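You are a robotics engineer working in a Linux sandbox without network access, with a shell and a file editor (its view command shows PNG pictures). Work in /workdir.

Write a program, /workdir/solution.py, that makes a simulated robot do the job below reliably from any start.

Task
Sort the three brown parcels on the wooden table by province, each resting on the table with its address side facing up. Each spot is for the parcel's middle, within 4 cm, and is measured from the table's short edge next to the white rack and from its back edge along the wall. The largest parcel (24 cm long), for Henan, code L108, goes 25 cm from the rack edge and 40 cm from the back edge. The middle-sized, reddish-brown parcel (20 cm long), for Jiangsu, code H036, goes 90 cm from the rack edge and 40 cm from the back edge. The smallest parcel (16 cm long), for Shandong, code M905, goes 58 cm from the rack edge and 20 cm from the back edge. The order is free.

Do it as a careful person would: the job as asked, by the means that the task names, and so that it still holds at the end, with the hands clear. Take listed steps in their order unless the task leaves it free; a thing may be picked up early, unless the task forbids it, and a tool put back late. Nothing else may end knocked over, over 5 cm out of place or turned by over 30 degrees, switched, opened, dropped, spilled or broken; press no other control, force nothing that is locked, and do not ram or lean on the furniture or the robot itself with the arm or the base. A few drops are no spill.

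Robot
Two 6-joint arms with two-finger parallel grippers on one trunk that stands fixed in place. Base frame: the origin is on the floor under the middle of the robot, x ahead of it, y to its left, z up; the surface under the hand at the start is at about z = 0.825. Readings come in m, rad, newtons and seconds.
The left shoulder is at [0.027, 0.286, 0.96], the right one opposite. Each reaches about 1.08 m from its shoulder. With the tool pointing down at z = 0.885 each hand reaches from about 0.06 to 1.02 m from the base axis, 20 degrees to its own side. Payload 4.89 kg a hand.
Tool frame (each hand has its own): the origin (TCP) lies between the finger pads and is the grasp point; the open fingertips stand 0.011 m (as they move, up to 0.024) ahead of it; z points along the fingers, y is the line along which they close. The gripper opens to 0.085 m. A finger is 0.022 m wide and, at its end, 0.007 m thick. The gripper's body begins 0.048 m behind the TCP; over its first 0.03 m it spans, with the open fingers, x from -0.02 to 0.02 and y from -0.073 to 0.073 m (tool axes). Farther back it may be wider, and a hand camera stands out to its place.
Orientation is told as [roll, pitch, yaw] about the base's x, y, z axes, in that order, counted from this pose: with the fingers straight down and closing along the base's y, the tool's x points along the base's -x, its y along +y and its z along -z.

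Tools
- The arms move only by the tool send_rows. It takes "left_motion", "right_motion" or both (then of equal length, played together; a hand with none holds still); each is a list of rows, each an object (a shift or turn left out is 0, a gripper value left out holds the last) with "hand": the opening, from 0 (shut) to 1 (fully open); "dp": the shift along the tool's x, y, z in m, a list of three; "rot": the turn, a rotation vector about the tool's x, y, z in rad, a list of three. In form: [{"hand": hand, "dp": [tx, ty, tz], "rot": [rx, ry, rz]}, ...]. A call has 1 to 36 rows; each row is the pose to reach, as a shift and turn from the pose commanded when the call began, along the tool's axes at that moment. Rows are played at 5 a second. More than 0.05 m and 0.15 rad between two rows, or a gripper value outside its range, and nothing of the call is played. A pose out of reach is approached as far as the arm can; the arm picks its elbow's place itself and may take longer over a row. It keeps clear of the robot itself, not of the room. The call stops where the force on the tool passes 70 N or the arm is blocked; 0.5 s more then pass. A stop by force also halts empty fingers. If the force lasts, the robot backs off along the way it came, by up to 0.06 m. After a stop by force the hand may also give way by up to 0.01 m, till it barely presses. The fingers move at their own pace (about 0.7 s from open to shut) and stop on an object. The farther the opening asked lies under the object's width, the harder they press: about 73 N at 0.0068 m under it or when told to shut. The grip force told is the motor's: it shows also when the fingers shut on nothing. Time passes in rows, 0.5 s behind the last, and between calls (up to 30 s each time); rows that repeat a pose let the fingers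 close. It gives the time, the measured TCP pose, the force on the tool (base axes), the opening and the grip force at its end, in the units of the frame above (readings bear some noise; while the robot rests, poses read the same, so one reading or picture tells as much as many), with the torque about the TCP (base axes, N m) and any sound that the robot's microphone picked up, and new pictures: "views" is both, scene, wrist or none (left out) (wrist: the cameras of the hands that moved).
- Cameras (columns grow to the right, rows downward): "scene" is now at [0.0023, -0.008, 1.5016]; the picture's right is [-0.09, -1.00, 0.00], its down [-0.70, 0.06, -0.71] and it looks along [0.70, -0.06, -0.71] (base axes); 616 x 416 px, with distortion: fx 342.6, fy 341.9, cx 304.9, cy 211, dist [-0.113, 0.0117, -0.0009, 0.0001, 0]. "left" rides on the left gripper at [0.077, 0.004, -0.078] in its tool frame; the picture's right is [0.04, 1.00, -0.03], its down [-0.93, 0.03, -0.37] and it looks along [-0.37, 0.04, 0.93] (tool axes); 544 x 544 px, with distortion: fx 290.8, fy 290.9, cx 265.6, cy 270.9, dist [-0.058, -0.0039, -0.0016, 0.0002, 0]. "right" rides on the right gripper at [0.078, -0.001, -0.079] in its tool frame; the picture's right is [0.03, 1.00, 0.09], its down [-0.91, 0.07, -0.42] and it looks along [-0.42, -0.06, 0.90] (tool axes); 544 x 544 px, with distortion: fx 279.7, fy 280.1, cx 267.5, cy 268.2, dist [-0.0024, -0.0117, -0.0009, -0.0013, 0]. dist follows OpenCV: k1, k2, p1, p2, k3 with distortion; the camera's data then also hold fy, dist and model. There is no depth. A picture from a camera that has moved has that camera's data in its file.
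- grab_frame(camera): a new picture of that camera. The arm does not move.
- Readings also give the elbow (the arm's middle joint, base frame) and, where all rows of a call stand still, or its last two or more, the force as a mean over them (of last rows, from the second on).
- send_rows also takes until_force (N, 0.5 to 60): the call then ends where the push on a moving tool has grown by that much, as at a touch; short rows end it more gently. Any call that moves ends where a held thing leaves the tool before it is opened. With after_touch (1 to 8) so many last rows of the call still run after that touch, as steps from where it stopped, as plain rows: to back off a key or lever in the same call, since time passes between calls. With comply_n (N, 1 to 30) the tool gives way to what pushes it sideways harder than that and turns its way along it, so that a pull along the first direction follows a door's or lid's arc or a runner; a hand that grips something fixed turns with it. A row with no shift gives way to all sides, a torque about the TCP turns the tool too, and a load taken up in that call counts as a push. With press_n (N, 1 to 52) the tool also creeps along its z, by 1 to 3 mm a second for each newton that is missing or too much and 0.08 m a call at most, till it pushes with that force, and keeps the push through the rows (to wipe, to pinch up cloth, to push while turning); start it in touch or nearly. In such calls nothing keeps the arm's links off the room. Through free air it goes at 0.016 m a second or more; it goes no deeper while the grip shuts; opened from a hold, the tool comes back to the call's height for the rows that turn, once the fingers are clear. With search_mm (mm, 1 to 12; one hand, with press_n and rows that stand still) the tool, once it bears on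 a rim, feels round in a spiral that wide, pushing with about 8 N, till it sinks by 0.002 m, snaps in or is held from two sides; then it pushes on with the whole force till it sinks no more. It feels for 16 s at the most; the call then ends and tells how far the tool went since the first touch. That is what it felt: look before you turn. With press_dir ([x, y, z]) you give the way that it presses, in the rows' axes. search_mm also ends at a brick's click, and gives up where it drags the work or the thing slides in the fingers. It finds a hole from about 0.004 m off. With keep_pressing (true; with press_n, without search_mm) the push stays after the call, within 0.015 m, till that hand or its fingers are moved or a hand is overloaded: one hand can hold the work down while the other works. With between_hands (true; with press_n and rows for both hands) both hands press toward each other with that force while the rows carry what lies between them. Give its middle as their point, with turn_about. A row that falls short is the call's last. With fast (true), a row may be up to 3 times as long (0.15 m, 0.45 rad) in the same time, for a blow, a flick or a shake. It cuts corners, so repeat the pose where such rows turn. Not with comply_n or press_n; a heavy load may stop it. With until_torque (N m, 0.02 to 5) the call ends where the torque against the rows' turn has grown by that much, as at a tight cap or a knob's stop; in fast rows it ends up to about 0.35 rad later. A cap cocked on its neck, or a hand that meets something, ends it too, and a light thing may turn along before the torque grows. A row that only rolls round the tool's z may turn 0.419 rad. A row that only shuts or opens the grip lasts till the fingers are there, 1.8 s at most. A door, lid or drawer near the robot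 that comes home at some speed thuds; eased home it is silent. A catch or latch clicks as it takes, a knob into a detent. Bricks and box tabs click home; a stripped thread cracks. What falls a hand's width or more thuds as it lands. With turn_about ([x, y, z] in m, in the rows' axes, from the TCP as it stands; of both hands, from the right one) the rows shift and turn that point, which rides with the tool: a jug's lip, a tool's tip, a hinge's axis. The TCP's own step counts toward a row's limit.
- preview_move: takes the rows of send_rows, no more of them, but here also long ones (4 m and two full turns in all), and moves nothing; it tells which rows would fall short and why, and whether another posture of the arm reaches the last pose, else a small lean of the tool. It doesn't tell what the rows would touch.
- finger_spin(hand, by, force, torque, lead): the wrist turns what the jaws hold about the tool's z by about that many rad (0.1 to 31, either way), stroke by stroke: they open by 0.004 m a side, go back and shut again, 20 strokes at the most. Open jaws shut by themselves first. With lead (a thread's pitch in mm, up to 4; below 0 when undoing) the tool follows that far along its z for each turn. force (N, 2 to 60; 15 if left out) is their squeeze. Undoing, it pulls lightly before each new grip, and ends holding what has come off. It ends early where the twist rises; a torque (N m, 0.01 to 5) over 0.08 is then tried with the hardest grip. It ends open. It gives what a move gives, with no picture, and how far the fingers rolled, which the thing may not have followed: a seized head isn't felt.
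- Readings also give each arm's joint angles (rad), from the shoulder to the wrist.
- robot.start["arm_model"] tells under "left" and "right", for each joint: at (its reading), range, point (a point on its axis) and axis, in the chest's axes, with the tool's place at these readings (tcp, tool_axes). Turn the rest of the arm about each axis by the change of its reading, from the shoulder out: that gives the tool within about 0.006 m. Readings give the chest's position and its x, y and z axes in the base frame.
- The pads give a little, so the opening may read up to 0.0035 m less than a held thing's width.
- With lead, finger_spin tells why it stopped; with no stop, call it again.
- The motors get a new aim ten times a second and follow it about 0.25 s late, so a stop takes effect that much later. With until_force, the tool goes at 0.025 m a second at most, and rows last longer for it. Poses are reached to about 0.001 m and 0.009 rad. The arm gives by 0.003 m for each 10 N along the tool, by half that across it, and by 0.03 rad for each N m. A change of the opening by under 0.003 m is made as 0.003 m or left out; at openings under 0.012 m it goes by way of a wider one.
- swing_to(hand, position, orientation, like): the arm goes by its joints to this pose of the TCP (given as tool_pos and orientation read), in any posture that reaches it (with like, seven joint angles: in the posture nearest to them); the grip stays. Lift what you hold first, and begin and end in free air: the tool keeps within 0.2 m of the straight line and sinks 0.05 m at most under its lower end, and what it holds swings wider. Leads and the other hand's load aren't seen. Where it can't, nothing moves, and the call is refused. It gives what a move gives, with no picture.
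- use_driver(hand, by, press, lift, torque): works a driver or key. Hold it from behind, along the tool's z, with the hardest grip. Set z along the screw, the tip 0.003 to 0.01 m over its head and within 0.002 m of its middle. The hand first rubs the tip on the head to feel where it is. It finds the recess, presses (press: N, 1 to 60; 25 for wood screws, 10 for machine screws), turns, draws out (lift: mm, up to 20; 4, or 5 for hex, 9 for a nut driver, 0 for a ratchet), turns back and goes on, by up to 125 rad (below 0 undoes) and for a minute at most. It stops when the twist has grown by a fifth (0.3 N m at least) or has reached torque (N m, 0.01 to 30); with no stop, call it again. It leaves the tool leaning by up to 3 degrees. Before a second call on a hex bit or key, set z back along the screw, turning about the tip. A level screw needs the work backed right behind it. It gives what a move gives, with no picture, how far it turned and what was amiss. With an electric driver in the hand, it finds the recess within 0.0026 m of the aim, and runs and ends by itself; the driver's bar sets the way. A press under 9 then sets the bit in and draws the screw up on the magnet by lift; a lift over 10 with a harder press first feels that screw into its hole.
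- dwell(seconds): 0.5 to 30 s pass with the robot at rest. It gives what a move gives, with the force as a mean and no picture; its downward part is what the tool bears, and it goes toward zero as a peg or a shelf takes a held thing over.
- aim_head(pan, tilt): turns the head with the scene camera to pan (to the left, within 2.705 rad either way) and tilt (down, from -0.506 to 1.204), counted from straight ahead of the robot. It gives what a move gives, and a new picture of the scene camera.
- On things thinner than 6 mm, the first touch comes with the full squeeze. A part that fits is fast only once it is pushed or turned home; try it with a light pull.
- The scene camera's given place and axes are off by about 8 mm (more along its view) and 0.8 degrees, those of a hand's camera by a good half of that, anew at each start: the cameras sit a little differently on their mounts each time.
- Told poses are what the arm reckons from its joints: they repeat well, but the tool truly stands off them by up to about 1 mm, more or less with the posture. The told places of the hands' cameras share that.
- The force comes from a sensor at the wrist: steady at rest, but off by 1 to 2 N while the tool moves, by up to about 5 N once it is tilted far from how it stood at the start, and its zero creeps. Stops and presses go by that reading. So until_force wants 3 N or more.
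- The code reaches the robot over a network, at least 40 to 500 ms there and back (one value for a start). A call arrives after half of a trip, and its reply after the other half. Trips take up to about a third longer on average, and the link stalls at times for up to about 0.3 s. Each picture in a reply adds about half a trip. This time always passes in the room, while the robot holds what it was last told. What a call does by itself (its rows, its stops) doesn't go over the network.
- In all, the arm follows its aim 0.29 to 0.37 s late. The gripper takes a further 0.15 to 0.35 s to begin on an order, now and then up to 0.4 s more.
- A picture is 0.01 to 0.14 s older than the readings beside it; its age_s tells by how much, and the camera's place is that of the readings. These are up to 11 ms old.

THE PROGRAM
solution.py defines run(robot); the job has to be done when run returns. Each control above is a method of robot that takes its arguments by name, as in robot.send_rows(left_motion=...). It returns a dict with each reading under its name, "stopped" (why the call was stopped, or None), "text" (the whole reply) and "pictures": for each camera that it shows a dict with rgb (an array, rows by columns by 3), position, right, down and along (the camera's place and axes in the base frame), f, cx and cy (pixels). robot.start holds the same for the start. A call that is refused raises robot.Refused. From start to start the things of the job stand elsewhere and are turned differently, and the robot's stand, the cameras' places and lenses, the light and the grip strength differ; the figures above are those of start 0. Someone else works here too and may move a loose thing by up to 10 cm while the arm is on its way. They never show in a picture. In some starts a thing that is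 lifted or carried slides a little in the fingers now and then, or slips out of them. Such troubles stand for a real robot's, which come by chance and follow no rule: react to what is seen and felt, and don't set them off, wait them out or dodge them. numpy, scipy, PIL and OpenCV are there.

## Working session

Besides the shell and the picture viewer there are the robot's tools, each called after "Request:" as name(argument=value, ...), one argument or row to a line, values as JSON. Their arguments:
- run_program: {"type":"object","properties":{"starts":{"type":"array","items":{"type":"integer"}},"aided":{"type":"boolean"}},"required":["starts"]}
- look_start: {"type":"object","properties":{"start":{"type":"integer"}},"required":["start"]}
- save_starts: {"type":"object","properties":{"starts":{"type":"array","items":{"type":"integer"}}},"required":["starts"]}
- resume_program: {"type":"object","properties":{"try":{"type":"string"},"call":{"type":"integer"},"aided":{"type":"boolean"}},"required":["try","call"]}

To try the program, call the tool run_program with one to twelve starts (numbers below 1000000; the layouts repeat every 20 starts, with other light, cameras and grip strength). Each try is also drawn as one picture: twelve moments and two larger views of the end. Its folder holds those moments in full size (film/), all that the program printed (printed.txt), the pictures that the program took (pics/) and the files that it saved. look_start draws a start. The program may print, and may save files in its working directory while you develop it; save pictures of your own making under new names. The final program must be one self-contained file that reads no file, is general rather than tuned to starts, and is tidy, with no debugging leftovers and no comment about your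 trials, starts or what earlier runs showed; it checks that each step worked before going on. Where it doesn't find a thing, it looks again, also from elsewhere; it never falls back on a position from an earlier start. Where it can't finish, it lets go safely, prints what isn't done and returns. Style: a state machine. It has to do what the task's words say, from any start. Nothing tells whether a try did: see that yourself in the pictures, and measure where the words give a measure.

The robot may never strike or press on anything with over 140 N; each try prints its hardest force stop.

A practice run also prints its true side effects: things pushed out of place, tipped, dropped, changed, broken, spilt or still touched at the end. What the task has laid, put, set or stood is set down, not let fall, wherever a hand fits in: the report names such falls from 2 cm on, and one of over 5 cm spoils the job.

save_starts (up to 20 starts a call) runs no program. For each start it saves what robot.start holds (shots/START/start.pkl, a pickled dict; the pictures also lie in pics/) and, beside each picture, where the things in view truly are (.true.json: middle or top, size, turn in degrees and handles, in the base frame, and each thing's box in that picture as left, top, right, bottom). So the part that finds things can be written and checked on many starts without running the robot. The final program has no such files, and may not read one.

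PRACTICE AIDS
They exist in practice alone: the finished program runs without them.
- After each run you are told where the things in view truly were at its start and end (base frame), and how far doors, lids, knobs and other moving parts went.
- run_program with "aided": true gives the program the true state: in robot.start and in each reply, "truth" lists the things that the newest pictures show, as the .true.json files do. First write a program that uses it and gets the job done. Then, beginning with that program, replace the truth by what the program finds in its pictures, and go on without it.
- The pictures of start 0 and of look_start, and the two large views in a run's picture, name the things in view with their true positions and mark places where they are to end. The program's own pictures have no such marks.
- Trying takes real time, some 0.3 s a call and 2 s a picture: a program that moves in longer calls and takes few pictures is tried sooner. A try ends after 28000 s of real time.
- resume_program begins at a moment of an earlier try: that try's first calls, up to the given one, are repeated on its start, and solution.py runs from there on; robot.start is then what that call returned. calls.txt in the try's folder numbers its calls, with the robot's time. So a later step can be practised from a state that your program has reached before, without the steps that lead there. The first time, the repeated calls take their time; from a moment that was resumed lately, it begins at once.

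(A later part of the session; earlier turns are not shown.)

```bash
cd /workdir/dev && cat p2_arm.py p3_plan.py
```

```text
# ------------------------------------------------------------------------ arms and obstacles

def fingertip_reach(opening):
    """How far the fingertips stand ahead of the TCP; they swing forward as the jaws close."""
    return np.sqrt(0.057 ** 2 - (opening / 2 - 0.005) ** 2) - 0.032


def hand_balls(opening):
    """Balls (x, y, z, radius) in the tool frame that cover the gripper and its camera."""
    pad, tip = opening / 2 + 0.0035, fingertip_reach(opening)
    finger = np.array([[0.006, pad, tip - 0.004, 0.006], [-0.006, pad, tip - 0.004, 0.006],
                       [0, pad + 0.003, tip - 0.022, 0.014], [0, pad + 0.01, tip - 0.048, 0.02],
                       [0, 0.054, -0.066, 0.024], [0, 0.04, -0.09, 0.03]])
    body = [[0, 0, -0.085, 0.036], [0, 0, -0.12, 0.046], [0, 0, -0.17, 0.046],
            [0.077, 0, -0.078, 0.018]]
    return np.vstack([finger, finger * [1, -1, 1, 1], body])


class Arm:
    """Where an arm's links lie for a pose of its tool, with the elbow up."""

    def __init__(self, hand, start):
        model = start["arm_model"][hand]
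        base, shoulder, _, elbow, wrist, knuckle, flange = np.array(model["point"])
        hinge = np.array(model["axis"][1])
        self.side = 1 if hand == "left" else -1
        self.base = base + start["chest position"]
        self.upper = np.linalg.norm(np.cross(elbow - shoulder, hinge))
        self.fore = np.linalg.norm(wrist - elbow)
        self.offset = abs((knuckle - base) @ hinge)
        to_tcp = np.array(model["tcp"]) - knuckle
        self.hand_length = abs(to_tcp @ model["axis"][6])
        self.wrist_length = abs((flange - knuckle) @ model["axis"][5])

    def balls(self, tcp, axes, opening=MAX_OPENING):
        """For tool places (n, 3) and axes: centres (n, k, 3) and radii (k) of balls that cover
        the arm, and how much reach is left at each pose (below 0 where it can't be taken)."""
        axes = np.broadcast_to(axes, (len(tcp), 3, 3))
        head = tcp - self.hand_length * axes[:, :, 2]
        dx, dy, _ = (head - self.base).T
        spread = np.maximum(np.hypot(dx, dy), self.offset)
        bearing = np.arctan2(dy, dx) + self.side * np.arcsin(self.offset / spread)
        ahead = np.stack([np.cos(bearing), np.sin(bearing), 0 * bearing], -1)
        across = np.cross(UP, ahead)
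        inward = -self.side * self.offset * across
        link = np.cross(axes[:, :, 2], across)
        link /= np.linalg.norm(link, axis=1, keepdims=True)
        knuckle = head - self.wrist_length * link
        wrist = knuckle - inward
        span = np.linalg.norm(wrist - self.base, axis=1, keepdims=True)
        line = (wrist - self.base) / span
        part = (span ** 2 + self.upper ** 2 - self.fore ** 2) / (2 * span)
        elbow = self.base + part * line + np.cross(line, across) * np.sqrt(
            np.maximum(self.upper ** 2 - part ** 2, 0))
        in_range = (spread > 0.2) & ((axes[:, :, 0] * link).sum(1) < 0.85)
        slack = np.where(in_range, self.upper + self.fore - span[:, 0], -1.0)

        links = [(head, 0.06), (knuckle, 0.058), (wrist, 0.055), ((wrist + knuckle) / 2, 0.048),
                 (elbow, 0.07), (elbow + inward, 0.078)]
        links += [(wrist + t * (elbow - wrist), 0.05) for t in np.linspace(0.14, 0.84, 6)]
        links += [(self.base + inward + t * (elbow - self.base), 0.064 if t else 0.08)
                  for t in np.linspace(0, 0.85, 6)]
        hand = hand_balls(opening)
        centres = np.concatenate([tcp[:, None] + hand[:, :3] @ axes.transpose(0, 2, 1),
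                                  np.stack([centre for centre, _ in links], 1)], 1)
        return centres, np.append(hand[:, 3], [radius for _, radius in links]), slack


class Room:
    """Distances to the wall, the rack and the things on the table."""

    BORDER = 60

    def __init__(self, table, clutter):
        self.table = table
        taken = np.pad(clutter, self.BORDER)
        self.clutter_distance = (ndimage.distance_transform_edt(~taken) * MAP_CELL
                                 if taken.any() else np.ones(taken.shape))

    def to_clutter(self, uv):
        index = np.clip(uv / MAP_CELL + self.BORDER, 0, np.array(self.clutter_distance.shape) - 1)
        return self.clutter_distance[tuple(np.moveaxis(index.astype(int), -1, 0))]

    def clearance(self, centres, radii, parcels):
        """Free room round each set of balls (..., k, 3), beyond the margin that must be kept."""
        uv = self.table.local(centres)
        u, v, z = uv[..., 0], uv[..., 1], centres[..., 2] - self.table.z
        (inner, outer), (low, high) = RACK_SIDE_U, RACK_BAY_Z
        gaps = [
            box_distance(np.maximum(inner - u, u - outer), v - RACK_FRONT_V),
            box_distance(u - outer, v - RACK_FRONT_V, np.minimum(z - low, high - z)),
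            box_distance(centres[..., 0] - PLATE_EDGE[0], centres[..., 2] - PLATE_EDGE[1]),
            box_distance(self.to_clutter(uv), z - CLUTTER_HEIGHT),
        ] + [box_distance(*parcel.excess(centres), z - parcel.size[2]) for parcel in parcels]
        return (np.minimum(reduce(np.minimum, gaps) - MARGIN, v - WALL_V) - radii).min(-1)


def through(waypoints, step=0.03, turn_step=0.12):
    """Closely spaced tool places and axes along straight lines through (place, axes) poses."""
    places, axes = [], []
    for (p0, a0), (p1, a1) in pairwise(waypoints):
        angle = Rotation.from_matrix(a0.T @ a1).magnitude()
        count = int(max(np.linalg.norm(p1 - p0) / step, angle / turn_step)) + 1
        parts = np.arange(1, count + 1) / count
        places.append(p0 + parts[:, None] * (p1 - p0))
        axes.append(Slerp([0, 1], Rotation.from_matrix([a0, a1]))(parts).as_matrix())
    return np.concatenate(places), np.concatenate(axes)


def ways_up(arm, low, high):
    """Ways from a pose near the table to one high over it: rise, drawing back a little."""
    place, axes = low
    back = at_height((arm.base - place)[:2], 0.0)
    back /= np.linalg.norm(back)
    return [[low, (place + rise * UP + draw * back, axes), high]
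            for rise, draw in product((0.05, 0.11, 0.18), (0.0, 0.04, 0.10))]


def ways_round_post(arm, low, high):
    """Ways out of the rack: swing backward, fold the arm, then swing forward inside the post."""
    place, axes = low
    out = place - arm.base

    def swung(offset, angle):
        about_base = turn("z", arm.side * angle)
        return arm.base + about_base @ offset, about_base @ axes

    ahead = -arm.side * np.arctan2(out[1], out[0])
    ways = []
    for back, radius in product((0.0, 0.2, 0.4, 0.6, 0.8), (0.23, 0.28)):
        folded = at_height(out[:2] * radius / np.linalg.norm(out[:2]), out[2] + 0.12)
        ways.append([swung(out, angle) for angle in np.linspace(0, back, 4)]
                    + [swung(folded, angle) for angle in np.linspace(back, ahead, 6)] + [high])
    return ways


def crowding(clearance):
    return 4 * np.maximum(1 - clearance / COMFORT, 0) ** 2


def safest_way(ways, arm, room, parcels, other_arm):
    """The way with the most room, of those that come no closer to anything than is allowed or
    than their ends already are. None if there is no such way."""
    best, best_cost = None, np.inf
    for way in ways:
        places, axes = through(way[:1] + way, step=0.015)
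        centres, radii, slack = arm.balls(places, axes)
        apart = np.linalg.norm(centres[:, :, None] - other_arm[0], axis=-1) - other_arm[1]
        free = np.minimum(room.clearance(centres, radii, parcels),
                          (apart.min(-1) - radii).min(-1))
        if free.min() < min(0, free[0], free[-1]) - 0.006 or slack.min() < 0.002:
            continue
        cost = np.linalg.norm(np.diff(places, axis=0), axis=1) @ (1 + 3 * crowding(free[1:] / 2))
        if cost < best_cost:
            best, best_cost = way, cost
    return best


# -------------------------------------------------------------------------- planning pushes

@dataclass(frozen=True, eq=False)
class Contact:
    """One way of laying a hand's two fingers against the middle of a parcel's side face."""
    hand: str
    face: tuple          # the way into the face, along the parcel's length and width
    inward: np.ndarray   # the same in the base frame
    axes: np.ndarray
    opening: float
    offset: np.ndarray   # of the TCP from the middle of the parcel's foot
    depth: float         # of the lower fingertip under the parcel's top
    run: int             # steps ahead for each step sideways that the parcel will follow


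@dataclass(frozen=True, eq=False)
class Stroke:
    """One push without letting go: the parcel's middle passes through the path's points."""
    name: str
    contact: Contact
    gap: float           # between fingers and face while the hand goes down
    path: np.ndarray


def contacts(parcel, table):
    """The hand poses to try on each face. A hand may lean over the parcel or along the face,
    which lends reach and keeps the wrist off the wall and the rack."""
    to_wall = at_height(-plane_axes(table.yaw)[1], 0.0)
    for face in ((1, 0), (-1, 0), (0, 1), (0, -1)):
        inward = at_height(face @ plane_axes(parcel.yaw), 0.0)
        half_depth, half_width = (parcel.size[:2] if face[0] else parcel.size[1::-1]) / 2
        opening = min(MAX_OPENING, 2 * half_width - 0.045)
        # The line of travel through the parcel's middle has to pass between the fingers.
        run = max(3, int(np.ceil(half_depth / (opening / 2 - 0.008))))
        facing = turn("z", np.arctan2(inward[1], inward[0]))
        for flip, over, along in product((0, np.pi), (0, 0.21, 0.42), (0, -0.18, 0.18, -0.35, 0.35)):
            axes = facing @ turn("y", over) @ turn("x", along) @ turn("z", flip) @ FINGERS_DOWN
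            if axes[:, 0] @ to_wall > 0.35 or axes[:, 2] @ to_wall < -0.1 or axes[2, 2] > -0.88:
                continue
            tips = np.array([[-0.011 * np.cos(flip), y * (opening / 2 + 0.0035),
                              fingertip_reach(opening)] for y in (-1, 1)]) @ axes.T
            least = 0.025 - 0.025 * abs(along)
            upper = tips[tips[:, 2].argmax()]
            stand_off = half_depth + upper @ inward + least * np.tan(over)
            offset = (parcel.size[2] - least - upper[2]) * UP - stand_off * inward
            for hand in HANDS:
                yield Contact(hand, face, inward, axes, opening, offset,
                              least + np.ptp(tips[:, 2]), run)


class PushPlanner:
    """Finds the cheapest strokes that slide one parcel, unturned, to an acceptable place.

    The places form a lattice along the parcel's sides. The graph holds one copy of it for "no
    hand on the parcel" and one for each contact; passing between copies begins or ends a stroke.
    """

    SPAN = 70

    def __init__(self, room, arms, parcel, others):
        self.room, self.arms, self.parcel, self.others = room, arms, parcel, others
        steps = np.moveaxis(np.mgrid[-self.SPAN:self.SPAN + 1, -self.SPAN:self.SPAN + 1], 0, -1)
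        self.places = parcel.xy + CELL * steps @ plane_axes(parcel.yaw)
        self.here = self.SPAN, self.SPAN
        inner = room.table.beyond_edge(self.places) < 0
        inner &= np.abs(steps).max(-1) < self.SPAN - 10
        inner[self.here] = True
        self.free = np.full(inner.shape, -1.0)
        self.free[inner] = self._parcel_room(self.places[inner])
        self.allowed = self.free > min(0, self.free[self.here]) - 0.001
        self.count = self.allowed.sum()
        self.number = np.cumsum(self.allowed).reshape(inner.shape) - 1

    def _parcel_room(self, places):
        foot = self.parcel.corners(0)[:4, :2] - self.parcel.xy
        rim = np.linspace(foot, np.roll(foot, 1, 0), 8, endpoint=False).reshape(-1, 2)
        points = at_height(places[:, None] + rim, self.room.table.z + 0.06)
        overhang = self.room.table.beyond_edge(points).max(-1)
        return np.minimum(self.room.clearance(points, 0.0, self.others), 0.025 - overhang)

    def _hand_room(self, contact):
        arm, table = self.arms[contact.hand], self.room.table
        tcp = at_height(self.places, table.z) + contact.offset
        own_side = arm.side * (table.local(tcp)[..., 0] - table.size[0] / 2) > -0.17
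        wanted = ndimage.binary_dilation(self.allowed) & own_side
        centres, radii, slack = arm.balls(tcp[wanted], contact.axes, contact.opening)
        wanted[wanted] = reached = slack > 0.018
        free = np.full(wanted.shape, -1.0)
        free[wanted] = self.room.clearance(centres[reached], radii, self.others)
        return free

    def _edges(self, contact, hand_room, first):
        """(from, to, cost) of the moves in a contact's copy, whose first node is `first`."""
        def ahead(grid, step):
            return np.roll(grid, -step, (0, 1))

        face = np.array(contact.face)
        usable = self.allowed & (hand_room > 0)
        tilt = np.arccos(min(-contact.axes[2, 2], 1.0))
        entry_room = ahead(hand_room, -face)
        entry = usable & (entry_room > 0)
        nodes = first + self.number
        yield self.number[entry], nodes[entry], 0.2 + 0.2 * tilt + 0.08 * crowding(entry_room[entry])
        yield nodes[usable], self.number[usable], 0.01 + 0.04 * crowding(hand_room[usable])
        rate = 1 + 0.3 * tilt + crowding(self.free) + crowding(hand_room)
        moves = [(face, 0.0)] + [(k * contact.run * face + sign * face[::-1], 0.8 / k ** 2)
                                 for k, sign in product((1, 2), (-1, 1))]
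        for step, slant_cost in moves:
            open_way = usable & ahead(usable, step) & ahead(usable, step // 2)
            cost = CELL * np.linalg.norm(step) * (ahead(rate, step // 2) + slant_cost)
            yield nodes[open_way], ahead(nodes, step)[open_way], cost[open_way]

    def plan(self, end_cost):
        """Gives the cost and the strokes, or (inf, []). end_cost prices ending at each place."""
        options = list(contacts(self.parcel, self.room.table))
        rooms = [self._hand_room(contact) for contact in options]
        edges = [edge for k, option in enumerate(zip(options, rooms), 1)
                 for edge in self._edges(*option, k * self.count)]
        source, target, cost = map(np.concatenate, zip(*edges))
        size = (len(options) + 1) * self.count
        reach_cost, before = dijkstra(sparse.csr_matrix((cost, (source, target)), (size, size)),
                                      indices=self.number[self.here], return_predecessors=True)
        places = self.places[self.allowed]
        total = reach_cost[:self.count] + end_cost(places)
        if not np.isfinite(total.min()):
            return np.inf, []
        nodes = [total.argmin()]
        while before[nodes[-1]] >= 0:
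            nodes.append(before[nodes[-1]])
        strokes = []
        for copy, group in groupby(reversed(nodes), lambda node: node // self.count):
            if copy:
                cells = np.array(list(group)) % self.count
                spare = rooms[copy - 1][self.allowed][cells[0]]
                strokes.append(Stroke(self.parcel.name, options[copy - 1],
                                      np.clip(0.005 + spare / 2, CELL, 0.025), places[cells]))
        return total.min(), strokes


class JobPlanner:
    """Chooses the order of the parcels, and clears the way where they block each other."""

    def __init__(self, room, arms, parcels):
        self.room, self.arms, self.parcels = room, arms, parcels
        self.spots = {name: room.table.place(SPOTS[name]) for name in parcels}
        self.to_spot = cache(self._to_spot)

    def _to_spot(self, name, placed_before=frozenset(), alone=False):
        others = [replace(other, xy=self.spots[other.name]) if other.name in placed_before
                  else other for other in self.parcels.values() if other.name != name and not alone]

        def end_cost(places):
            miss = np.linalg.norm(places - self.spots[name], axis=1)
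            return np.where(miss < 0.7 * TOLERANCE, 0.3 * (miss / GOOD_ENOUGH) ** 2, np.inf)

        return PushPlanner(self.room, self.arms, self.parcels[name], others).plan(end_cost)

    def best_order(self, names):
        """The cheapest order in which each of these parcels can reach its spot, or None."""
        def cost(order):
            return sum(self.to_spot(name, frozenset(order[:i]))[0] for i, name in enumerate(order))

        order = min(permutations(names), key=cost)
        return order if np.isfinite(cost(order)) else None

    def make_way(self, name):
        """Strokes that take another parcel out of the way that this one would go."""
        strokes = self.to_spot(name, alone=True)[1]
        path = np.concatenate([stroke.path for stroke in strokes])
        hand_path = np.concatenate([stroke.path + stroke.contact.offset[:2] for stroke in strokes])
        radius = np.linalg.norm(self.parcels[name].size[:2]) / 2
        for blocker in (parcel for parcel in self.parcels.values() if parcel.name != name):
            def end_cost(places, own=np.linalg.norm(blocker.size[:2]) / 2):
                free = np.minimum(cdist(places, path).min(1) - radius,
                                  cdist(places, hand_path).min(1) - 0.08) - own
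                return np.where(free > MARGIN, 0.05 * crowding(free), np.inf)

            others = [parcel for parcel in self.parcels.values() if parcel is not blocker]
            aside = PushPlanner(self.room, self.arms, blocker, others).plan(end_cost)[1]
            if aside:
                return aside
        return []

    def next_strokes(self, names):
        """The strokes for the parcel that should move next; none if nothing can be done."""
        order = self.best_order(names)
        if order is None:
            names = [name for name in names if self.to_spot(name, alone=True)[1]]
            order = self.best_order(names)
        if order is None:
            for name in names:
                if strokes := self.make_way(name):
                    return strokes
        for name in order or names:
            if strokes := self.to_spot(name, frozenset())[1]:
                return strokes
        return []
```

```bash
cd /workdir/dev && cat p4_machine.py logger.py h.py common.py lib0.py
```

```text
# ------------------------------------------------------------------------ the state machine

class State(Enum):
    PARK = auto()
    MEASURE = auto()
    SURVEY = auto()
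    PLAN = auto()
    APPROACH = auto()
    LOWER = auto()
    PUSH = auto()
    WITHDRAW = auto()
    FINISH = auto()


class Trouble(Exception):
    """A step did not work out."""


class Sorter:
    """Each state's method does one step, checks it and returns the next state."""

    # Where the hands look from: (toward the robot, to their own side, up, tilt), from the
    # table's middle. The next one is taken after any trouble.
    VIEWPOINTS = ((0.12, 0.28, 0.55, 0.18), (0.16, 0.19, 0.60, 0.20), (0.02, 0.34, 0.52, 0.05))
    LEG = 0.15           # a push pauses for a look after this far

    def __init__(self, robot):
        self.robot, self.reading = robot, robot.start
        self.arms = {hand: Arm(hand, robot.start) for hand in HANDS}
        self.mounts = {camera: np.zeros(6) for camera in ("scene",) + HANDS}
        self.table = self.room = self.stroke = None
        self.parcels, self.legs = {}, []
        self.seen_since_push = False
        self.troubles = self.strokes_begun = 0

    def run(self):
        steps = {State.PARK: self.park, State.MEASURE: self.measure, State.SURVEY: self.survey,
                 State.PLAN: self.plan, State.APPROACH: self.approach, State.LOWER: self.lower,
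                 State.PUSH: self.push, State.WITHDRAW: self.withdraw}
        state = State.PARK
        while state is not State.FINISH:
            try:
                state = steps[state]()
            except (Trouble, self.robot.Refused) as trouble:
                print(f"{state.name}: {trouble}")
                state = self.after_trouble(state)
        self.report()

    def after_trouble(self, state):
        self.troubles += 1
        if state in (State.APPROACH, State.LOWER, State.PUSH):
            return State.WITHDRAW
        if self.troubles > MAX_TROUBLES:
            return State.FINISH
        return State.SURVEY if state is State.PLAN else state

    # ---- states

    def park(self):
        """Find the table roughly, and bring both hands high over it, clear of the rack."""
        if self.troubles:
            for hand in HANDS:
                place, axes = self.pose(hand)
                if abs(place[1]) < abs(self.arms[hand].base[1]) and place[2] < 1.2:
                    self.move(hand, [(place + 0.1 * UP, axes)], until_force=JAM_FORCE)
            self.reading = self.robot.aim_head(pan=0.15 * (-1) ** self.troubles, tilt=0.85)
        self.table, _ = self.find_table(self.look(), *USUAL_TABLE_HEIGHT)
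        self.room = Room(self.table, np.ones(table_grid(self.table, MAP_CELL).shape[:2], bool))
        self.raise_hands()
        middle = self.table.place(self.table.size / 2)
        self.reading = self.robot.aim_head(pan=float(np.arctan2(middle[1], middle[0])), tilt=0.87)
        return State.MEASURE

    def measure(self):
        """Feel the table's height at a bare place, then fix its edges and the cameras' mounts."""
        self.raise_hands()
        views = self.look()
        self.table, self.mounts = self.find_table(views, *USUAL_TABLE_HEIGHT)
        self.take_stock(views)
        self.table, self.mounts = self.find_table(views, self.feel_table(), 0.001)
        self.take_stock(views)
        return State.SURVEY

    def survey(self):
        """See where everything stands now."""
        self.raise_hands()
        self.take_stock(self.look())
        return State.PLAN

    def plan(self):
        """Choose the next stroke, or finish."""
        names = [name for name in SIZES if self.miss(name) > GOOD_ENOUGH]
        if not names or self.strokes_begun >= MAX_STROKES or self.troubles > MAX_TROUBLES:
            return State.FINISH
        strokes = JobPlanner(self.room, self.arms, self.parcels).next_strokes(names)
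        if not strokes:
            if all(self.miss(name) < 0.75 * TOLERANCE for name in names):
                return State.FINISH
            raise Trouble("no free way for " + ", ".join(names))
        self.stroke = strokes[0]
        self.strokes_begun += 1
        return State.APPROACH

    def approach(self):
        """Bring the fingers just over their place beside the parcel, and see that it's there."""
        contact = self.stroke.contact
        over = self.beside_parcel() + (contact.depth + HOVER) * UP, contact.axes
        ways = ways_up(self.arms[contact.hand], over, self.pose(contact.hand))
        self.travel(contact.hand, [way[::-1] for way in ways], contact.opening)
        self.check_scene()
        return State.LOWER

    def lower(self):
        """Go down beside the parcel, feeling for anything in the way."""
        contact, path = self.stroke.contact, self.stroke.path
        self.seen_since_push = False
        self.move(contact.hand, [(self.beside_parcel(), contact.axes)], until_force=TOUCH_FORCE)
        gone = np.linalg.norm(path - path[0], axis=1)
        self.legs = np.split(path, np.flatnonzero(np.diff(np.ceil(gone / self.LEG))) + 1)
        return State.PUSH

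    def push(self):
        """Push along one leg of the stroke, and see that the parcel has come along."""
        name, contact, leg = self.stroke.name, self.stroke.contact, self.legs.pop(0)
        poses = [(at_height(xy, self.table.z) + contact.offset, contact.axes) for xy in leg]
        try:
            self.move(contact.hand, poses, until_force=JAM_FORCE)
        finally:
            pushed_to = (self.pose(contact.hand)[0] - contact.offset)[:2]
            self.parcels[name] = replace(self.parcels[name], xy=pushed_to)
        if not self.legs:
            return State.WITHDRAW
        self.check_scene()
        return State.PUSH

    def withdraw(self):
        """Take the fingers off the parcel's face and over its top."""
        contact = self.stroke.contact
        place, axes = self.pose(contact.hand)
        clear = self.table.z + contact.offset[2] + contact.depth + HOVER
        if place[2] < clear - 0.005:
            off = place - 0.007 * contact.inward
            self.move(contact.hand, [(off, axes), (at_height(off[:2], clear), axes)],
                      until_force=JAM_FORCE)
        return State.SURVEY

    def report(self):
        for name in SIZES:
            if not self.seen_since_push:
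                print(f"NOT DONE: could not see where {name} stands")
            elif self.miss(name) > TOLERANCE:
                print(f"NOT DONE: {name} is {100 * self.miss(name):.1f} cm from its spot")
            elif not self.parcels[name].label_is_up:
                print(f"NOT DONE: {name} is at its spot, but shows no address on top")
            else:
                print(f"{name}: address up, {100 * self.miss(name):.1f} cm from its spot")

    # ---- looking

    def look(self):
        centres, radii = zip(*(self.arm_balls(hand) for hand in HANDS))
        balls = np.vstack(centres), np.concatenate(radii)
        return {camera: View(self.robot.grab_frame(camera=camera)["pictures"][camera], mount, balls)
                for camera, mount in self.mounts.items()}

    @staticmethod
    def find_table(views, z, z_doubt):
        found = fit_table(views, z, z_doubt)
        if found is None:
            raise Trouble("the table's edges are not in sight")
        return found

    def take_stock(self, views):
        views = list(views.values())
        parcels, agreements = find_parcels(views, self.table)
        unsure = [name for name in SIZES if agreements[name] < SURE]
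        if unsure:
            raise Trouble("no clear sight of " + ", ".join(unsure))
        self.parcels, self.seen_since_push = parcels, True
        self.room = Room(self.table, find_clutter(views, self.table, parcels, witnesses=1))

    def check_scene(self):
        """Make sure that the parcels and the other things stand where the plan has them."""
        views = list(self.look().values())
        matcher = BoxMatcher(views, self.table)
        for name, parcel in self.parcels.items():
            matcher.ignore([other for other in self.parcels.values() if other is not parcel])
            if matcher.has_moved(parcel):
                raise Trouble(f"{name} is not where it was expected")
        cells = table_grid(self.table, MAP_CELL)[find_clutter(views, self.table, self.parcels, 2)]
        new = cells[self.room.to_clutter(self.table.local(cells)) > 0.03]
        reach = np.linalg.norm(self.parcels[self.stroke.name].size[:2]) / 2 + MARGIN
        if (cdist(new, self.stroke.path).min(1) < reach).sum() > 20:
            raise Trouble("something new stands near the way")

    def miss(self, name):
        return np.linalg.norm(self.parcels[name].xy - self.table.place(SPOTS[name]))

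    # ---- moving

    def pose(self, hand):
        return (np.array(self.reading[f"{hand}_tool_pos"]),
                turn("xyz", self.reading[f"{hand}_orientation"]) @ FINGERS_DOWN)

    def arm_balls(self, hand):
        place, axes = self.pose(hand)
        opening = min(self.reading[f"{hand}_gripper_width"], MAX_OPENING)
        centres, radii, _ = self.arms[hand].balls(place[None], axes, opening)
        return centres[0], radii

    def beside_parcel(self):
        contact = self.stroke.contact
        return (at_height(self.stroke.path[0], self.table.z) + contact.offset
                - self.stroke.gap * contact.inward)

    def play(self, hand, poses, opening=None, **guard):
        """Take a tool through the poses. Gives why it was stopped, or None."""
        places, axes = through([self.pose(hand)] + poses, step=0.005 if guard else 0.03)
        grip = {} if opening is None else {"hand": float(opening / MAX_OPENING)}
        for first in range(0, len(places), 35):
            place, own = self.pose(hand)
            rows = [{"dp": ((p - place) @ own).tolist(),
                     "rot": Rotation.from_matrix(own.T @ a).as_rotvec().tolist(), **grip}
                    for p, a in zip(places[first:first + 35], axes[first:first + 35])]
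            self.reading = self.robot.send_rows(**{f"{hand}_motion": rows + rows[-1:]}, **guard)
            if self.reading["stopped"]:
                break
        return self.reading["stopped"]

    def move(self, hand, poses, opening=None, **guard):
        stopped = self.play(hand, poses, opening, **guard)
        short = np.linalg.norm(self.pose(hand)[0] - poses[-1][0])
        if short > (0.004 if stopped else 0.01):
            raise Trouble(f"the {hand} hand fell {100 * short:.1f} cm short ({stopped})")

    def travel(self, hand, ways, opening=MAX_OPENING):
        """Move along the safest of the ways, slowly and feeling if the rack is near."""
        other_arm = self.arm_balls(HANDS[hand == "left"])
        way = safest_way(ways, self.arms[hand], self.room, self.parcels.values(), other_arm)
        if way is None:
            raise Trouble(f"no free way for the {hand} hand")
        guard = {"until_force": JAM_FORCE} if self.table.local(way[0][0])[0] < 0.08 else {}
        self.move(hand, way[1:], opening, **guard)

    def raise_hands(self):
        back, aside, up, tilt = self.VIEWPOINTS[self.troubles % len(self.VIEWPOINTS)]
        for hand, arm in self.arms.items():
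            xy = self.table.place(self.table.size / 2 + [arm.side * aside, back])
            now, high = self.pose(hand), (at_height(xy, self.table.z + up),
                                          turn("y", -tilt) @ FINGERS_DOWN)
            if np.linalg.norm(now[0] - high[0]) > 0.05:
                ways = [[now, high]] + ways_up(arm, now, high)
                if self.table.local(now[0])[0] < 0.15 and not self.parcels:
                    ways += ways_round_post(arm, now, high)
                self.travel(hand, ways)

    def feel_table(self):
        """Touch the table lightly where there is the most room. Gives its height."""
        places = table_grid(self.table, 0.03).reshape(-1, 2)
        places = at_height(places[self.table.beyond_edge(places) < -0.1], self.table.z + 0.06)

        def best_place(hand):
            centres, radii, slack = self.arms[hand].balls(places, FINGERS_DOWN)
            free = self.room.clearance(centres, radii, self.parcels.values())
            worth = np.where(slack > 0.05, np.minimum(free, 0.12), -1) - 0.1 * np.linalg.norm(
                (places - self.pose(hand)[0])[:, :2], axis=1)
            return worth.max(), hand, places[worth.argmax()]

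        _, hand, place = max(best_place(hand) for hand in HANDS)
        over = place, FINGERS_DOWN
        self.travel(hand, [way[::-1] for way in ways_up(self.arms[hand], over, self.pose(hand))])
        touched = self.play(hand, [(place - 0.1 * UP, FINGERS_DOWN)], until_force=TOUCH_FORCE)
        height = self.pose(hand)[0][2] - fingertip_reach(MAX_OPENING)
        self.move(hand, [over])
        if not touched or abs(height - self.table.z) > 0.04:
            raise Trouble("the table was not felt where it is seen")
        return height


def run(robot):
    Sorter(robot).run()


import pickle as _pk, time as _time
class _Dev(Sorter):
    log=[]
    def tr(self):
        out={}
        for x in self.reading.get('truth',[]):
            if x['name']=='parcel': out[min(SIZES,key=lambda n:abs(SIZES[n][0]-max(x['size'])))]=x
        return out
    def errs(self,only=None):
        T=self.tr()
        return ' '.join('%s(%d,%d,%d%s)'%(n[0],*(1000*(p.xy-T[n]['centre'][:2])),(np.degrees(p.yaw)-T[n]['yaw'])%180-90,' TILT%d'%T[n]['tilt'] if T[n]['tilt'] else '') for n,p in self.parcels.items() if n in T and only in(None,n))
    def look(self):
        import sys
        centres, radii = zip(*(self.arm_balls(hand) for hand in HANDS))
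        balls = np.vstack(centres), np.concatenate(radii)
        pics={c:self.robot.grab_frame(camera=c)["pictures"][c] for c in self.mounts}
        self.log.append(dict(who=sys._getframe(1).f_code.co_name,pics=pics,balls=balls,mounts=dict(self.mounts),truth=self.reading.get('truth'),time=self.reading['time'],
            table=self.table and vars(self.table),parcels={n:vars(p) for n,p in self.parcels.items()},stroke=self.stroke and dict(name=self.stroke.name,path=self.stroke.path,hand=self.stroke.contact.hand)))
        return {c:View(pics[c],m,balls) for c,m in self.mounts.items()}
    def plan(self):
        t=_time.process_time(); print('  t%.0f est'%self.reading['time'],self.errs(),end=' ')
        r=super().plan()
        if r is State.APPROACH:
            s=self.stroke;c=s.contact
            print('-> %s %s len%d tilt%d gap%d'%(s.name[0],c.hand[0],100*np.linalg.norm(s.path[-1]-s.path[0]),np.degrees(np.arccos(min(1,-c.axes[2,2]))),1000*s.gap),end=' ')
        else: print()
        return r
    def push(self):
        r=super().push()
        if r is State.WITHDRAW: print('end',self.errs(self.stroke.name),'F%.0f'%np.linalg.norm(self.reading[self.stroke.contact.hand+'_ft_force']))
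        return r
def run(robot):
    s=_Dev(robot)
    try: s.run()
    finally: _pk.dump(s.log,open('log.pkl','wb'))
import glob,time,sys
exec(''.join(open(f).read() for f in sorted(glob.glob('/workdir/dev/p[0-9]_*.py'))))
from common import load,save,tile,tframe,pickle
def mkviews(r,start,mounts=None):
    arms={h:Arm(h,start) for h in HANDS}
    B=[arms[h].balls(np.array([r[h+'_tool_pos']]),turn('xyz',r[h+'_orientation'])@FINGERS_DOWN,min(r[h+'_gripper_width'],.085)) for h in HANDS]
    balls=np.vstack([b[0][0] for b in B]),np.concatenate([b[1] for b in B])
    return {c:View(p,mounts[c] if mounts else np.zeros(6),balls) for c,p in r['pictures'].items()}
def true_table(s):
    o,A=tframe(load(s%20)[1]); return Table(o[:2],np.arctan2(A[0,1],A[0,0]),np.array([1.2,.702]),o[2])
def true_parcels(t):
    out={}
    for x in t:
        if x['name']=='parcel':
            n=min(SIZES,key=lambda n:abs(SIZES[n][0]-max(x['size']))); out[n]=Parcel(n,np.array(SIZES[n]),np.array(x['centre'][:2]),np.radians(x['yaw']+90),np.append(-np.array(SIZES[n][:2]),SIZES[n][:2])/3)
    return {n:out[n] for n in SIZES if n in out}
def paint(v):
    im=cv2.applyColorMap(np.clip(v.pale*200+20,0,255).astype(np.uint8),cv2.COLORMAP_TURBO)[...,::-1].copy(); im[~v.usable]//=2; return im
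def logviews(e): return {c:View(p,e['mounts'][c],e['balls']) for c,p in e['pics'].items()}
def logparcels(e): return {n:Parcel(**p) for n,p in e['parcels'].items()}
def draw(v,P,tb,im=None):
    im=paint(v) if im is None else im
    for p in P.values():
        q=np.round(v.project(p.corners(tb.z))).astype(np.int32); cv2.polylines(im,[q[4:],cv2.convexHull(q)],True,(255,255,255))
        l=at_height(placed(p.label[None][:, [[2, 3], [0, 3], [0, 1], [2, 1]]],p.pose[None]),tb.z+p.size[2])[0]
        cv2.polylines(im,[np.round(v.project(l)).astype(np.int32)],True,(0,0,0))
    return im
import pickle,json,numpy as np,cv2
class Cam:
    def __init__(s,p):
        s.pos=np.array(p['position'],float); s.R=np.array([p['right'],p['down'],p['along']],float)
        s.K=np.array([[p['f'],0,p['cx']],[0,p.get('fy',p['f']),p['cy']],[0,0,1]]); s.d=np.array(p.get('dist',np.zeros(5)),float); s.rgb=p.get('rgb')
    def proj(s,P):
        c=(np.asarray(P,float)-s.pos)@s.R.T
        z=np.maximum(c[...,2],1e-3);x=c[...,0]/z;y=c[...,1]/z;r=x*x+y*y;k1,k2,p1,p2,k3=s.d
        g=1+k1*r+k2*r*r+k3*r**3
        g=np.where(r>3.0,10,g)
        return np.stack([s.K[0,0]*(x*g+2*p1*x*y+p2*(r+2*x*x))+s.K[0,2],s.K[1,1]*(y*g+p1*(r+2*y*y)+2*p2*x*y)+s.K[1,2]],-1)
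    def ray(s,uv):
        uv=np.asarray(uv,float); n=cv2.undistortPointsIter(uv.reshape(-1,1,2),s.K,s.d,None,None,(3,50,1e-8)).reshape(-1,2)
        return (np.c_[n,np.ones(len(n))]@s.R).reshape(uv.shape[:-1]+(3,))
    def hit(s,uv,z):
        d=s.ray(uv); return s.pos+d*((z-s.pos[2])/d[...,2])[...,None]
    def warp(s,P):
        m=s.proj(P).astype(np.float32); return cv2.remap(s.rgb,m[...,0],m[...,1],cv2.INTER_LINEAR)
def load(s):
    return pickle.load(open(f'/workdir/shots/{s}/start.pkl','rb')),json.load(open(f'/workdir/shots/{s}/pics/000_scene.true.json'))['things']
def tframe(t):
    T=[x for x in t if x['name']=='wooden table'][0]; a=np.radians(T['yaw']+90)
    ex=np.array([np.cos(a),np.sin(a),0]); ey=np.array([-np.sin(a),np.cos(a),0])
    o=np.array(T['top'])+ex*0.352-ey*0.601
    return o,np.array([ey,-ex,[0,0,1]])   # u from rack edge, v from back edge
def save(n,im): cv2.imwrite('/workdir/dev/'+n,np.ascontiguousarray(im[:,:,::-1]))
def tile(ims,n):
    H=max(i.shape[0] for i in ims);W=max(i.shape[1] for i in ims)
    g=[np.pad(i if i.ndim==3 else np.dstack([i]*3),((0,H-i.shape[0]),(0,W-i.shape[1]),(0,0))) for i in ims]
    while len(g)%n: g.append(g[0]*0)
    return np.vstack([np.hstack(g[i:i+n]) for i in range(0,len(g),n)])
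import pickle, numpy as np
from scipy.spatial.transform import Rotation as Ro
R0=np.diag([-1.,1,-1])
def rot(rpy): return Ro.from_euler('xyz',rpy).as_matrix()@R0
class B:
    def __init__(s,robot): s.r=robot; s.last=robot.start
    def pose(s,h): return np.array(s.last[h+'_tool_pos']),rot(s.last[h+'_orientation'])
    def go(s,h,p,R=None,step=0.04,hand=None,**kw):
        p0,Ra=s.pose(h); R=Ra if R is None else R
        dp=Ra.T@(np.array(p)-p0); rv=Ro.from_matrix(Ra.T@R).as_rotvec()
        n=int(max(1,np.ceil(np.linalg.norm(dp)/step),np.ceil(np.linalg.norm(rv)/0.13)))
        rows=[dict(dp=list(dp*i/n),rot=list(rv*i/n)) for i in range(1,n+1)]
        if hand is not None:
            for r in rows: r['hand']=hand
        s.last=s.r.send_rows(**{h+'_motion':rows},**kw); return s.last
    def rel(s,h,d,**kw): return s.go(h,s.pose(h)[0]+d,**kw)
    def show(s,h,tag=''):
        l=s.last; print(tag,l['time'],l[h+'_tool_pos'],l[h+'_orientation'],'F',l[h+'_ft_force'],'T',l[h+'_torque'],l['stopped'])
    def parcels(s):
        return sorted([t for t in s.last['truth'] if t['name']=='parcel'],key=lambda t:-t['size'][1])
    def both(s,goals,**kw):
        D={}
        for h,(p,R) in goals.items():
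            p0,Ra=s.pose(h); D[h]=(Ra.T@(np.array(p)-p0),Ro.from_matrix(Ra.T@R).as_rotvec())
        n=int(max(max(1,np.ceil(np.linalg.norm(a)/0.04),np.ceil(np.linalg.norm(b)/0.13)) for a,b in D.values()))
        s.last=s.r.send_rows(**{h+'_motion':[dict(dp=list(a*min(i,n)/n),rot=list(b*min(i,n)/n)) for i in range(1,n+3)] for h,(a,b) in D.items()},**kw); return s.last
```

```bash
cd /workdir && ls runs && cat solution.py | tail -30 && cat runs/007_start13/printed.txt | head -40 && sed -n 45,60p runs/007_start13/calls.txt && cat dev/t1.py dev/t2.py dev/t3.py
```

```text
002_start0
003_start18
004_start18
005_start1
005_start13
005_start14
005_start2
005_start3
005_start4
005_start5
005_start9
006_start18
007_start0
007_start13
008_start13
def rot(rpy): return Ro.from_euler('xyz',rpy).as_matrix()@R0
class B:
    def __init__(s,robot): s.r=robot; s.last=robot.start
    def pose(s,h): return np.array(s.last[h+'_tool_pos']),rot(s.last[h+'_orientation'])
    def go(s,h,p,R=None,step=0.04,hand=None,**kw):
        p0,Ra=s.pose(h); R=Ra if R is None else R
        dp=Ra.T@(np.array(p)-p0); rv=Ro.from_matrix(Ra.T@R).as_rotvec()
        n=int(max(1,np.ceil(np.linalg.norm(dp)/step),np.ceil(np.linalg.norm(rv)/0.13)))
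        rows=[dict(dp=list(dp*i/n),rot=list(rv*i/n)) for i in range(1,n+1)]
        if hand is not None:
            for r in rows: r['hand']=hand
        s.last=s.r.send_rows(**{h+'_motion':rows},**kw); return s.last
    def rel(s,h,d,**kw): return s.go(h,s.pose(h)[0]+d,**kw)
    def show(s,h,tag=''):
        l=s.last; print(tag,l['time'],l[h+'_tool_pos'],l[h+'_orientation'],'F',l[h+'_ft_force'],'T',l[h+'_torque'],l['stopped'])
    def parcels(s):
        return sorted([t for t in s.last['truth'] if t['name']=='parcel'],key=lambda t:-t['size'][1])
    def both(s,goals,**kw):
        D={}
        for h,(p,R) in goals.items():
            p0,Ra=s.pose(h); D[h]=(Ra.T@(np.array(p)-p0),Ro.from_matrix(Ra.T@R).as_rotvec())
        n=int(max(max(1,np.ceil(np.linalg.norm(a)/0.04),np.ceil(np.linalg.norm(b)/0.13)) for a,b in D.values()))
        s.last=s.r.send_rows(**{h+'_motion':[dict(dp=list(a*min(i,n)/n),rot=list(b*min(i,n)/n)) for i in range(1,n+3)] for h,(a,b) in D.items()},**kw); return s.last
def run(robot):
    b=B(robot); h='right'; b.last=robot.dwell(seconds=0.5); b.show(h); print(b.last['right_joint angles'])
    p0=b.pose(h)[0]
    for i in range(4):
        b.rel(h,[0,0,-0.004]); b.show(h)
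    for step,F in ((0.005,4),(0.003,4),(0.005,6),(0.005,8)):
        b.go(h,p0); b.rel(h,[0,0,-0.05],step=step,until_force=F); b.show(h,(step,F))
  t28 est H(171,614,-11) J(-111,-589,-78) S(-2,4,2) -> S r len6 tilt0 gap25 APPROACH: Jiangsu H036 is not where it was expected
  t60 est H(1,-6,-3) J(3,2,-1) S(-3,2,2) -> H r len7 tilt12 gap25 end H(-11,0,0) F3
  t100 est H(191,546,-7) J(-132,-527,-84) S(-3,2,2) -> S r len7 tilt0 gap25 APPROACH: Jiangsu H036 is not where it was expected
  t133 est H(0,-2,-6) J(33,21,-84) S(-2,2,2) -> H r len23 tilt12 gap14 LOWER: the right hand fell 5.4 cm short (stopped in row 3 (right hand): the force on the tool changed by as much as was asked; the commanded pose now lies on the row's line, as far along as the tool got)
SURVEY: the right hand fell 1.1 cm short (None)
  t170 est H(0,-2,-4) J(38,16,-84) S(-4,2,2) -> H r len23 tilt12 gap14 LOWER: the right hand fell 5.5 cm short (stopped in row 2 (right hand): the force on the tool changed by as much as was asked; the commanded pose now lies on the row's line, as far along as the tool got)
  t204 est H(189,548,-5) J(-138,-527,-86) S(-3,2,2) -> S r len8 tilt0 gap25 APPROACH: Jiangsu H036 is not where it was expected
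  t237 est H(2,-3,-4) J(34,20,-89) S(-2,4,3) -> H r len23 tilt12 gap13 LOWER: the right hand fell 5.6 cm short (stopped in row 3 (right hand): the force on the tool changed by as much as was asked; the commanded pose now lies on the row's line, as far along as the tool got)
  t272 est H(0,-3,-5) J(35,12,89) S(-3,2,2) -> H r len23 tilt12 gap14 LOWER: the right hand fell 5.3 cm short (stopped in row 2 (right hand): the force on the tool changed by as much as was asked; the commanded pose now lies on the row's line, as far along as the tool got)
  t306 est H(1,-1,-5) J(36,23,-84) S(-4,2,2) -> H r len23 tilt12 gap14 LOWER: the right hand fell 5.1 cm short (stopped in row 3 (right hand): the force on the tool changed by as much as was asked; the commanded pose now lies on the row's line, as far along as the tool got)
  t339 est H(2,-3,-3) J(37,20,-89) S(-2,4,2) -> H r len23 tilt12 gap14 LOWER: the right hand fell 5.1 cm short (stopped in row 3 (right hand): the force on the tool changed by as much as was asked; the commanded pose now lies on the row's line, as far along as the tool got)
  t374 est H(177,545,-7) J(-131,-528,-85) S(-3,2,2) -> S r len8 tilt0 gap25 APPROACH: Jiangsu H036 is not where it was expected
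  t408 est H(187,552,-6) J(-139,-527,-85) S(-4,2,2) -> S r len8 tilt0 gap25 APPROACH: Jiangsu H036 is not where it was expected
  t442 est H(3,-3,-4) J(0,3,-1) S(-3,3,2) -> H r len23 tilt12 gap13 LOWER: the right hand fell 5.2 cm short (stopped in row 3 (right hand): the force on the tool changed by as much as was asked; the commanded pose now lies on the row's line, as far along as the tool got)
  t472 est H(181,539,-11) J(-131,-527,-85) S(-3,2,2) 
NOT DONE: Henan L108 is 69.8 cm from its spot
NOT DONE: Jiangsu H036 is 65.1 cm from its spot
NOT DONE: Shandong M905 is 9.2 cm from its spot
45 129.0 s send_rows
46 133.0 s send_rows
47 133.2 s grab_frame
48 133.5 s grab_frame
49 133.7 s grab_frame
50 156.6 s send_rows
51 156.8 s grab_frame
52 157.0 s grab_frame
53 157.3 s grab_frame
54 159.0 s send_rows
55 161.0 s send_rows
56 166.1 s send_rows
57 167.9 s send_rows
58 169.8 s send_rows
59 170.0 s grab_frame
60 170.2 s grab_frame
from h import *
ims=[]
for s in range(20):
    d,t=load(s); T=true_table(s); t0=time.time()
    V=mkviews(d,d); r=fit_table(V,0.75,0.03)
    if s in(0,8): ims+=[paint(V['scene']),paint(V['right'])]
    if r is None: print(s,None); continue
    tb,m=r
    print(s,'post',np.round(1000*(tb.place([-.1,.57])-T.place([-.1,.57]))),[round(1000*np.linalg.norm(tb.place(p)-T.place(p))) for p in SPOTS.values()],np.round(tb.size,3),round(1000*(tb.z-T.z)),round(time.time()-t0,1))
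save('v.png',tile(ims,2))
for f in sorted(glob.glob('../runs/005_*/survey.pkl')):
    s=int(f.split('start')[1].split('/')[0]); d,_=load(s); T=true_table(s); r=pickle.load(open(f,'rb'))[0]
    V=mkviews(r,d); z=fit_table(V,0.75,0.03)[0].z; tb,m=fit_table(V,T.z,0.001); t0=time.time()
    P,a=find_parcels(list(V.values()),tb); TP=true_parcels(r['truth'])
    print(s,round(1000*(z-T.z)),[round(1000*np.linalg.norm(tb.place(p)-T.place(p))) for p in SPOTS.values()],np.round(tb.size,3),'|',*['%d %d %.1f a%.2f %s|'%(*(1000*(P[n].xy-TP[n].xy)),(np.degrees(P[n].yaw-TP[n].yaw)+90)%180-90,a[n],np.round(P[n].label*1000).astype(int)) for n in SIZES],round(time.time()-t0,1))
from h import *
L=pickle.load(open('../runs/007_start13/log.pkl','rb'))
e=[e for e in L if e['who']=='survey'][-1]; V=logviews(e); tb=Table(**e['table'])
P,a=find_parcels(list(V.values()),tb); print(a)
m=BoxMatcher(list(V.values()),tb); P2,a2=m.track(true_parcels(e['truth'])); print(a2)
ims=[draw(V[c],P,tb)[:476] for c in V]
e=[e for e in L if e['who']=='check_scene'][-1]
ims+=[e['pics'][c]['rgb'][:476] for c in V]
save('v.png',cv2.resize(tile(ims,3),None,fx=.75,fy=.75,interpolation=cv2.INTER_AREA))
d,_=load(0); V=mkviews(d,d); tb,_=fit_table(V,.75,.02); arm=Arm('right',d); room=Room(tb,np.ones(table_grid(tb,MAP_CELL).shape[:2],bool))
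now=np.array(d['right_tool_pos']),FINGERS_DOWN; high=at_height(tb.place(tb.size/2+[-.28,.12]),tb.z+.55),FINGERS_DOWN
for w in ways_round_post(arm,now,high)[4::2]:
    c,r,s=arm.balls(*through(w[:1]+w)); f=room.clearance(c[:,:,None],r[:,None],[]); print((f.min(1)*1000).astype(int),f.argmin(1),s.min())
from h import *
def clut(T,discs):
    g=table_grid(T,MAP_CELL); m=np.zeros(g.shape[:2],bool)
    for c,r in discs: m|=np.linalg.norm(g-c,axis=-1)<r+0.005
    return m
def simulate(T,P,discs,d):
    arms={h:Arm(h,d) for h in HANDS}; room=Room(T,clut(T,discs)); out=''
    for it in range(7):
        todo=[n for n in P if np.linalg.norm(P[n].xy-T.place(SPOTS[n]))>0.028]
        if not todo: return True,out
        S=JobPlanner(room,arms,P).next_strokes(todo)
        if not S: return False,out+' STUCK '+str(todo)
        out+=' '+S[0].name[0]+':'
        for s in S:
            c=s.contact; out+='%s%d/%d,'%(c.hand[0],100*np.linalg.norm(s.path[-1]-s.path[0]),np.degrees(np.arccos(min(1,-c.axes[2,2]))))
        P=dict(P); P[s.name]=replace(P[s.name],xy=s.path[-1])
    return False,out
if __name__=='__main__':
  for s in map(int,sys.argv[1:]):
    d,t=load(s); T=true_table(s); t0=time.time()
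    print(s,*simulate(T,true_parcels(t),[(np.array(x['centre'][:2]),x['size'][0]/2) for x in t if x['name'] not in('parcel','wooden table')],d),round(time.time()-t0),flush=True)
```

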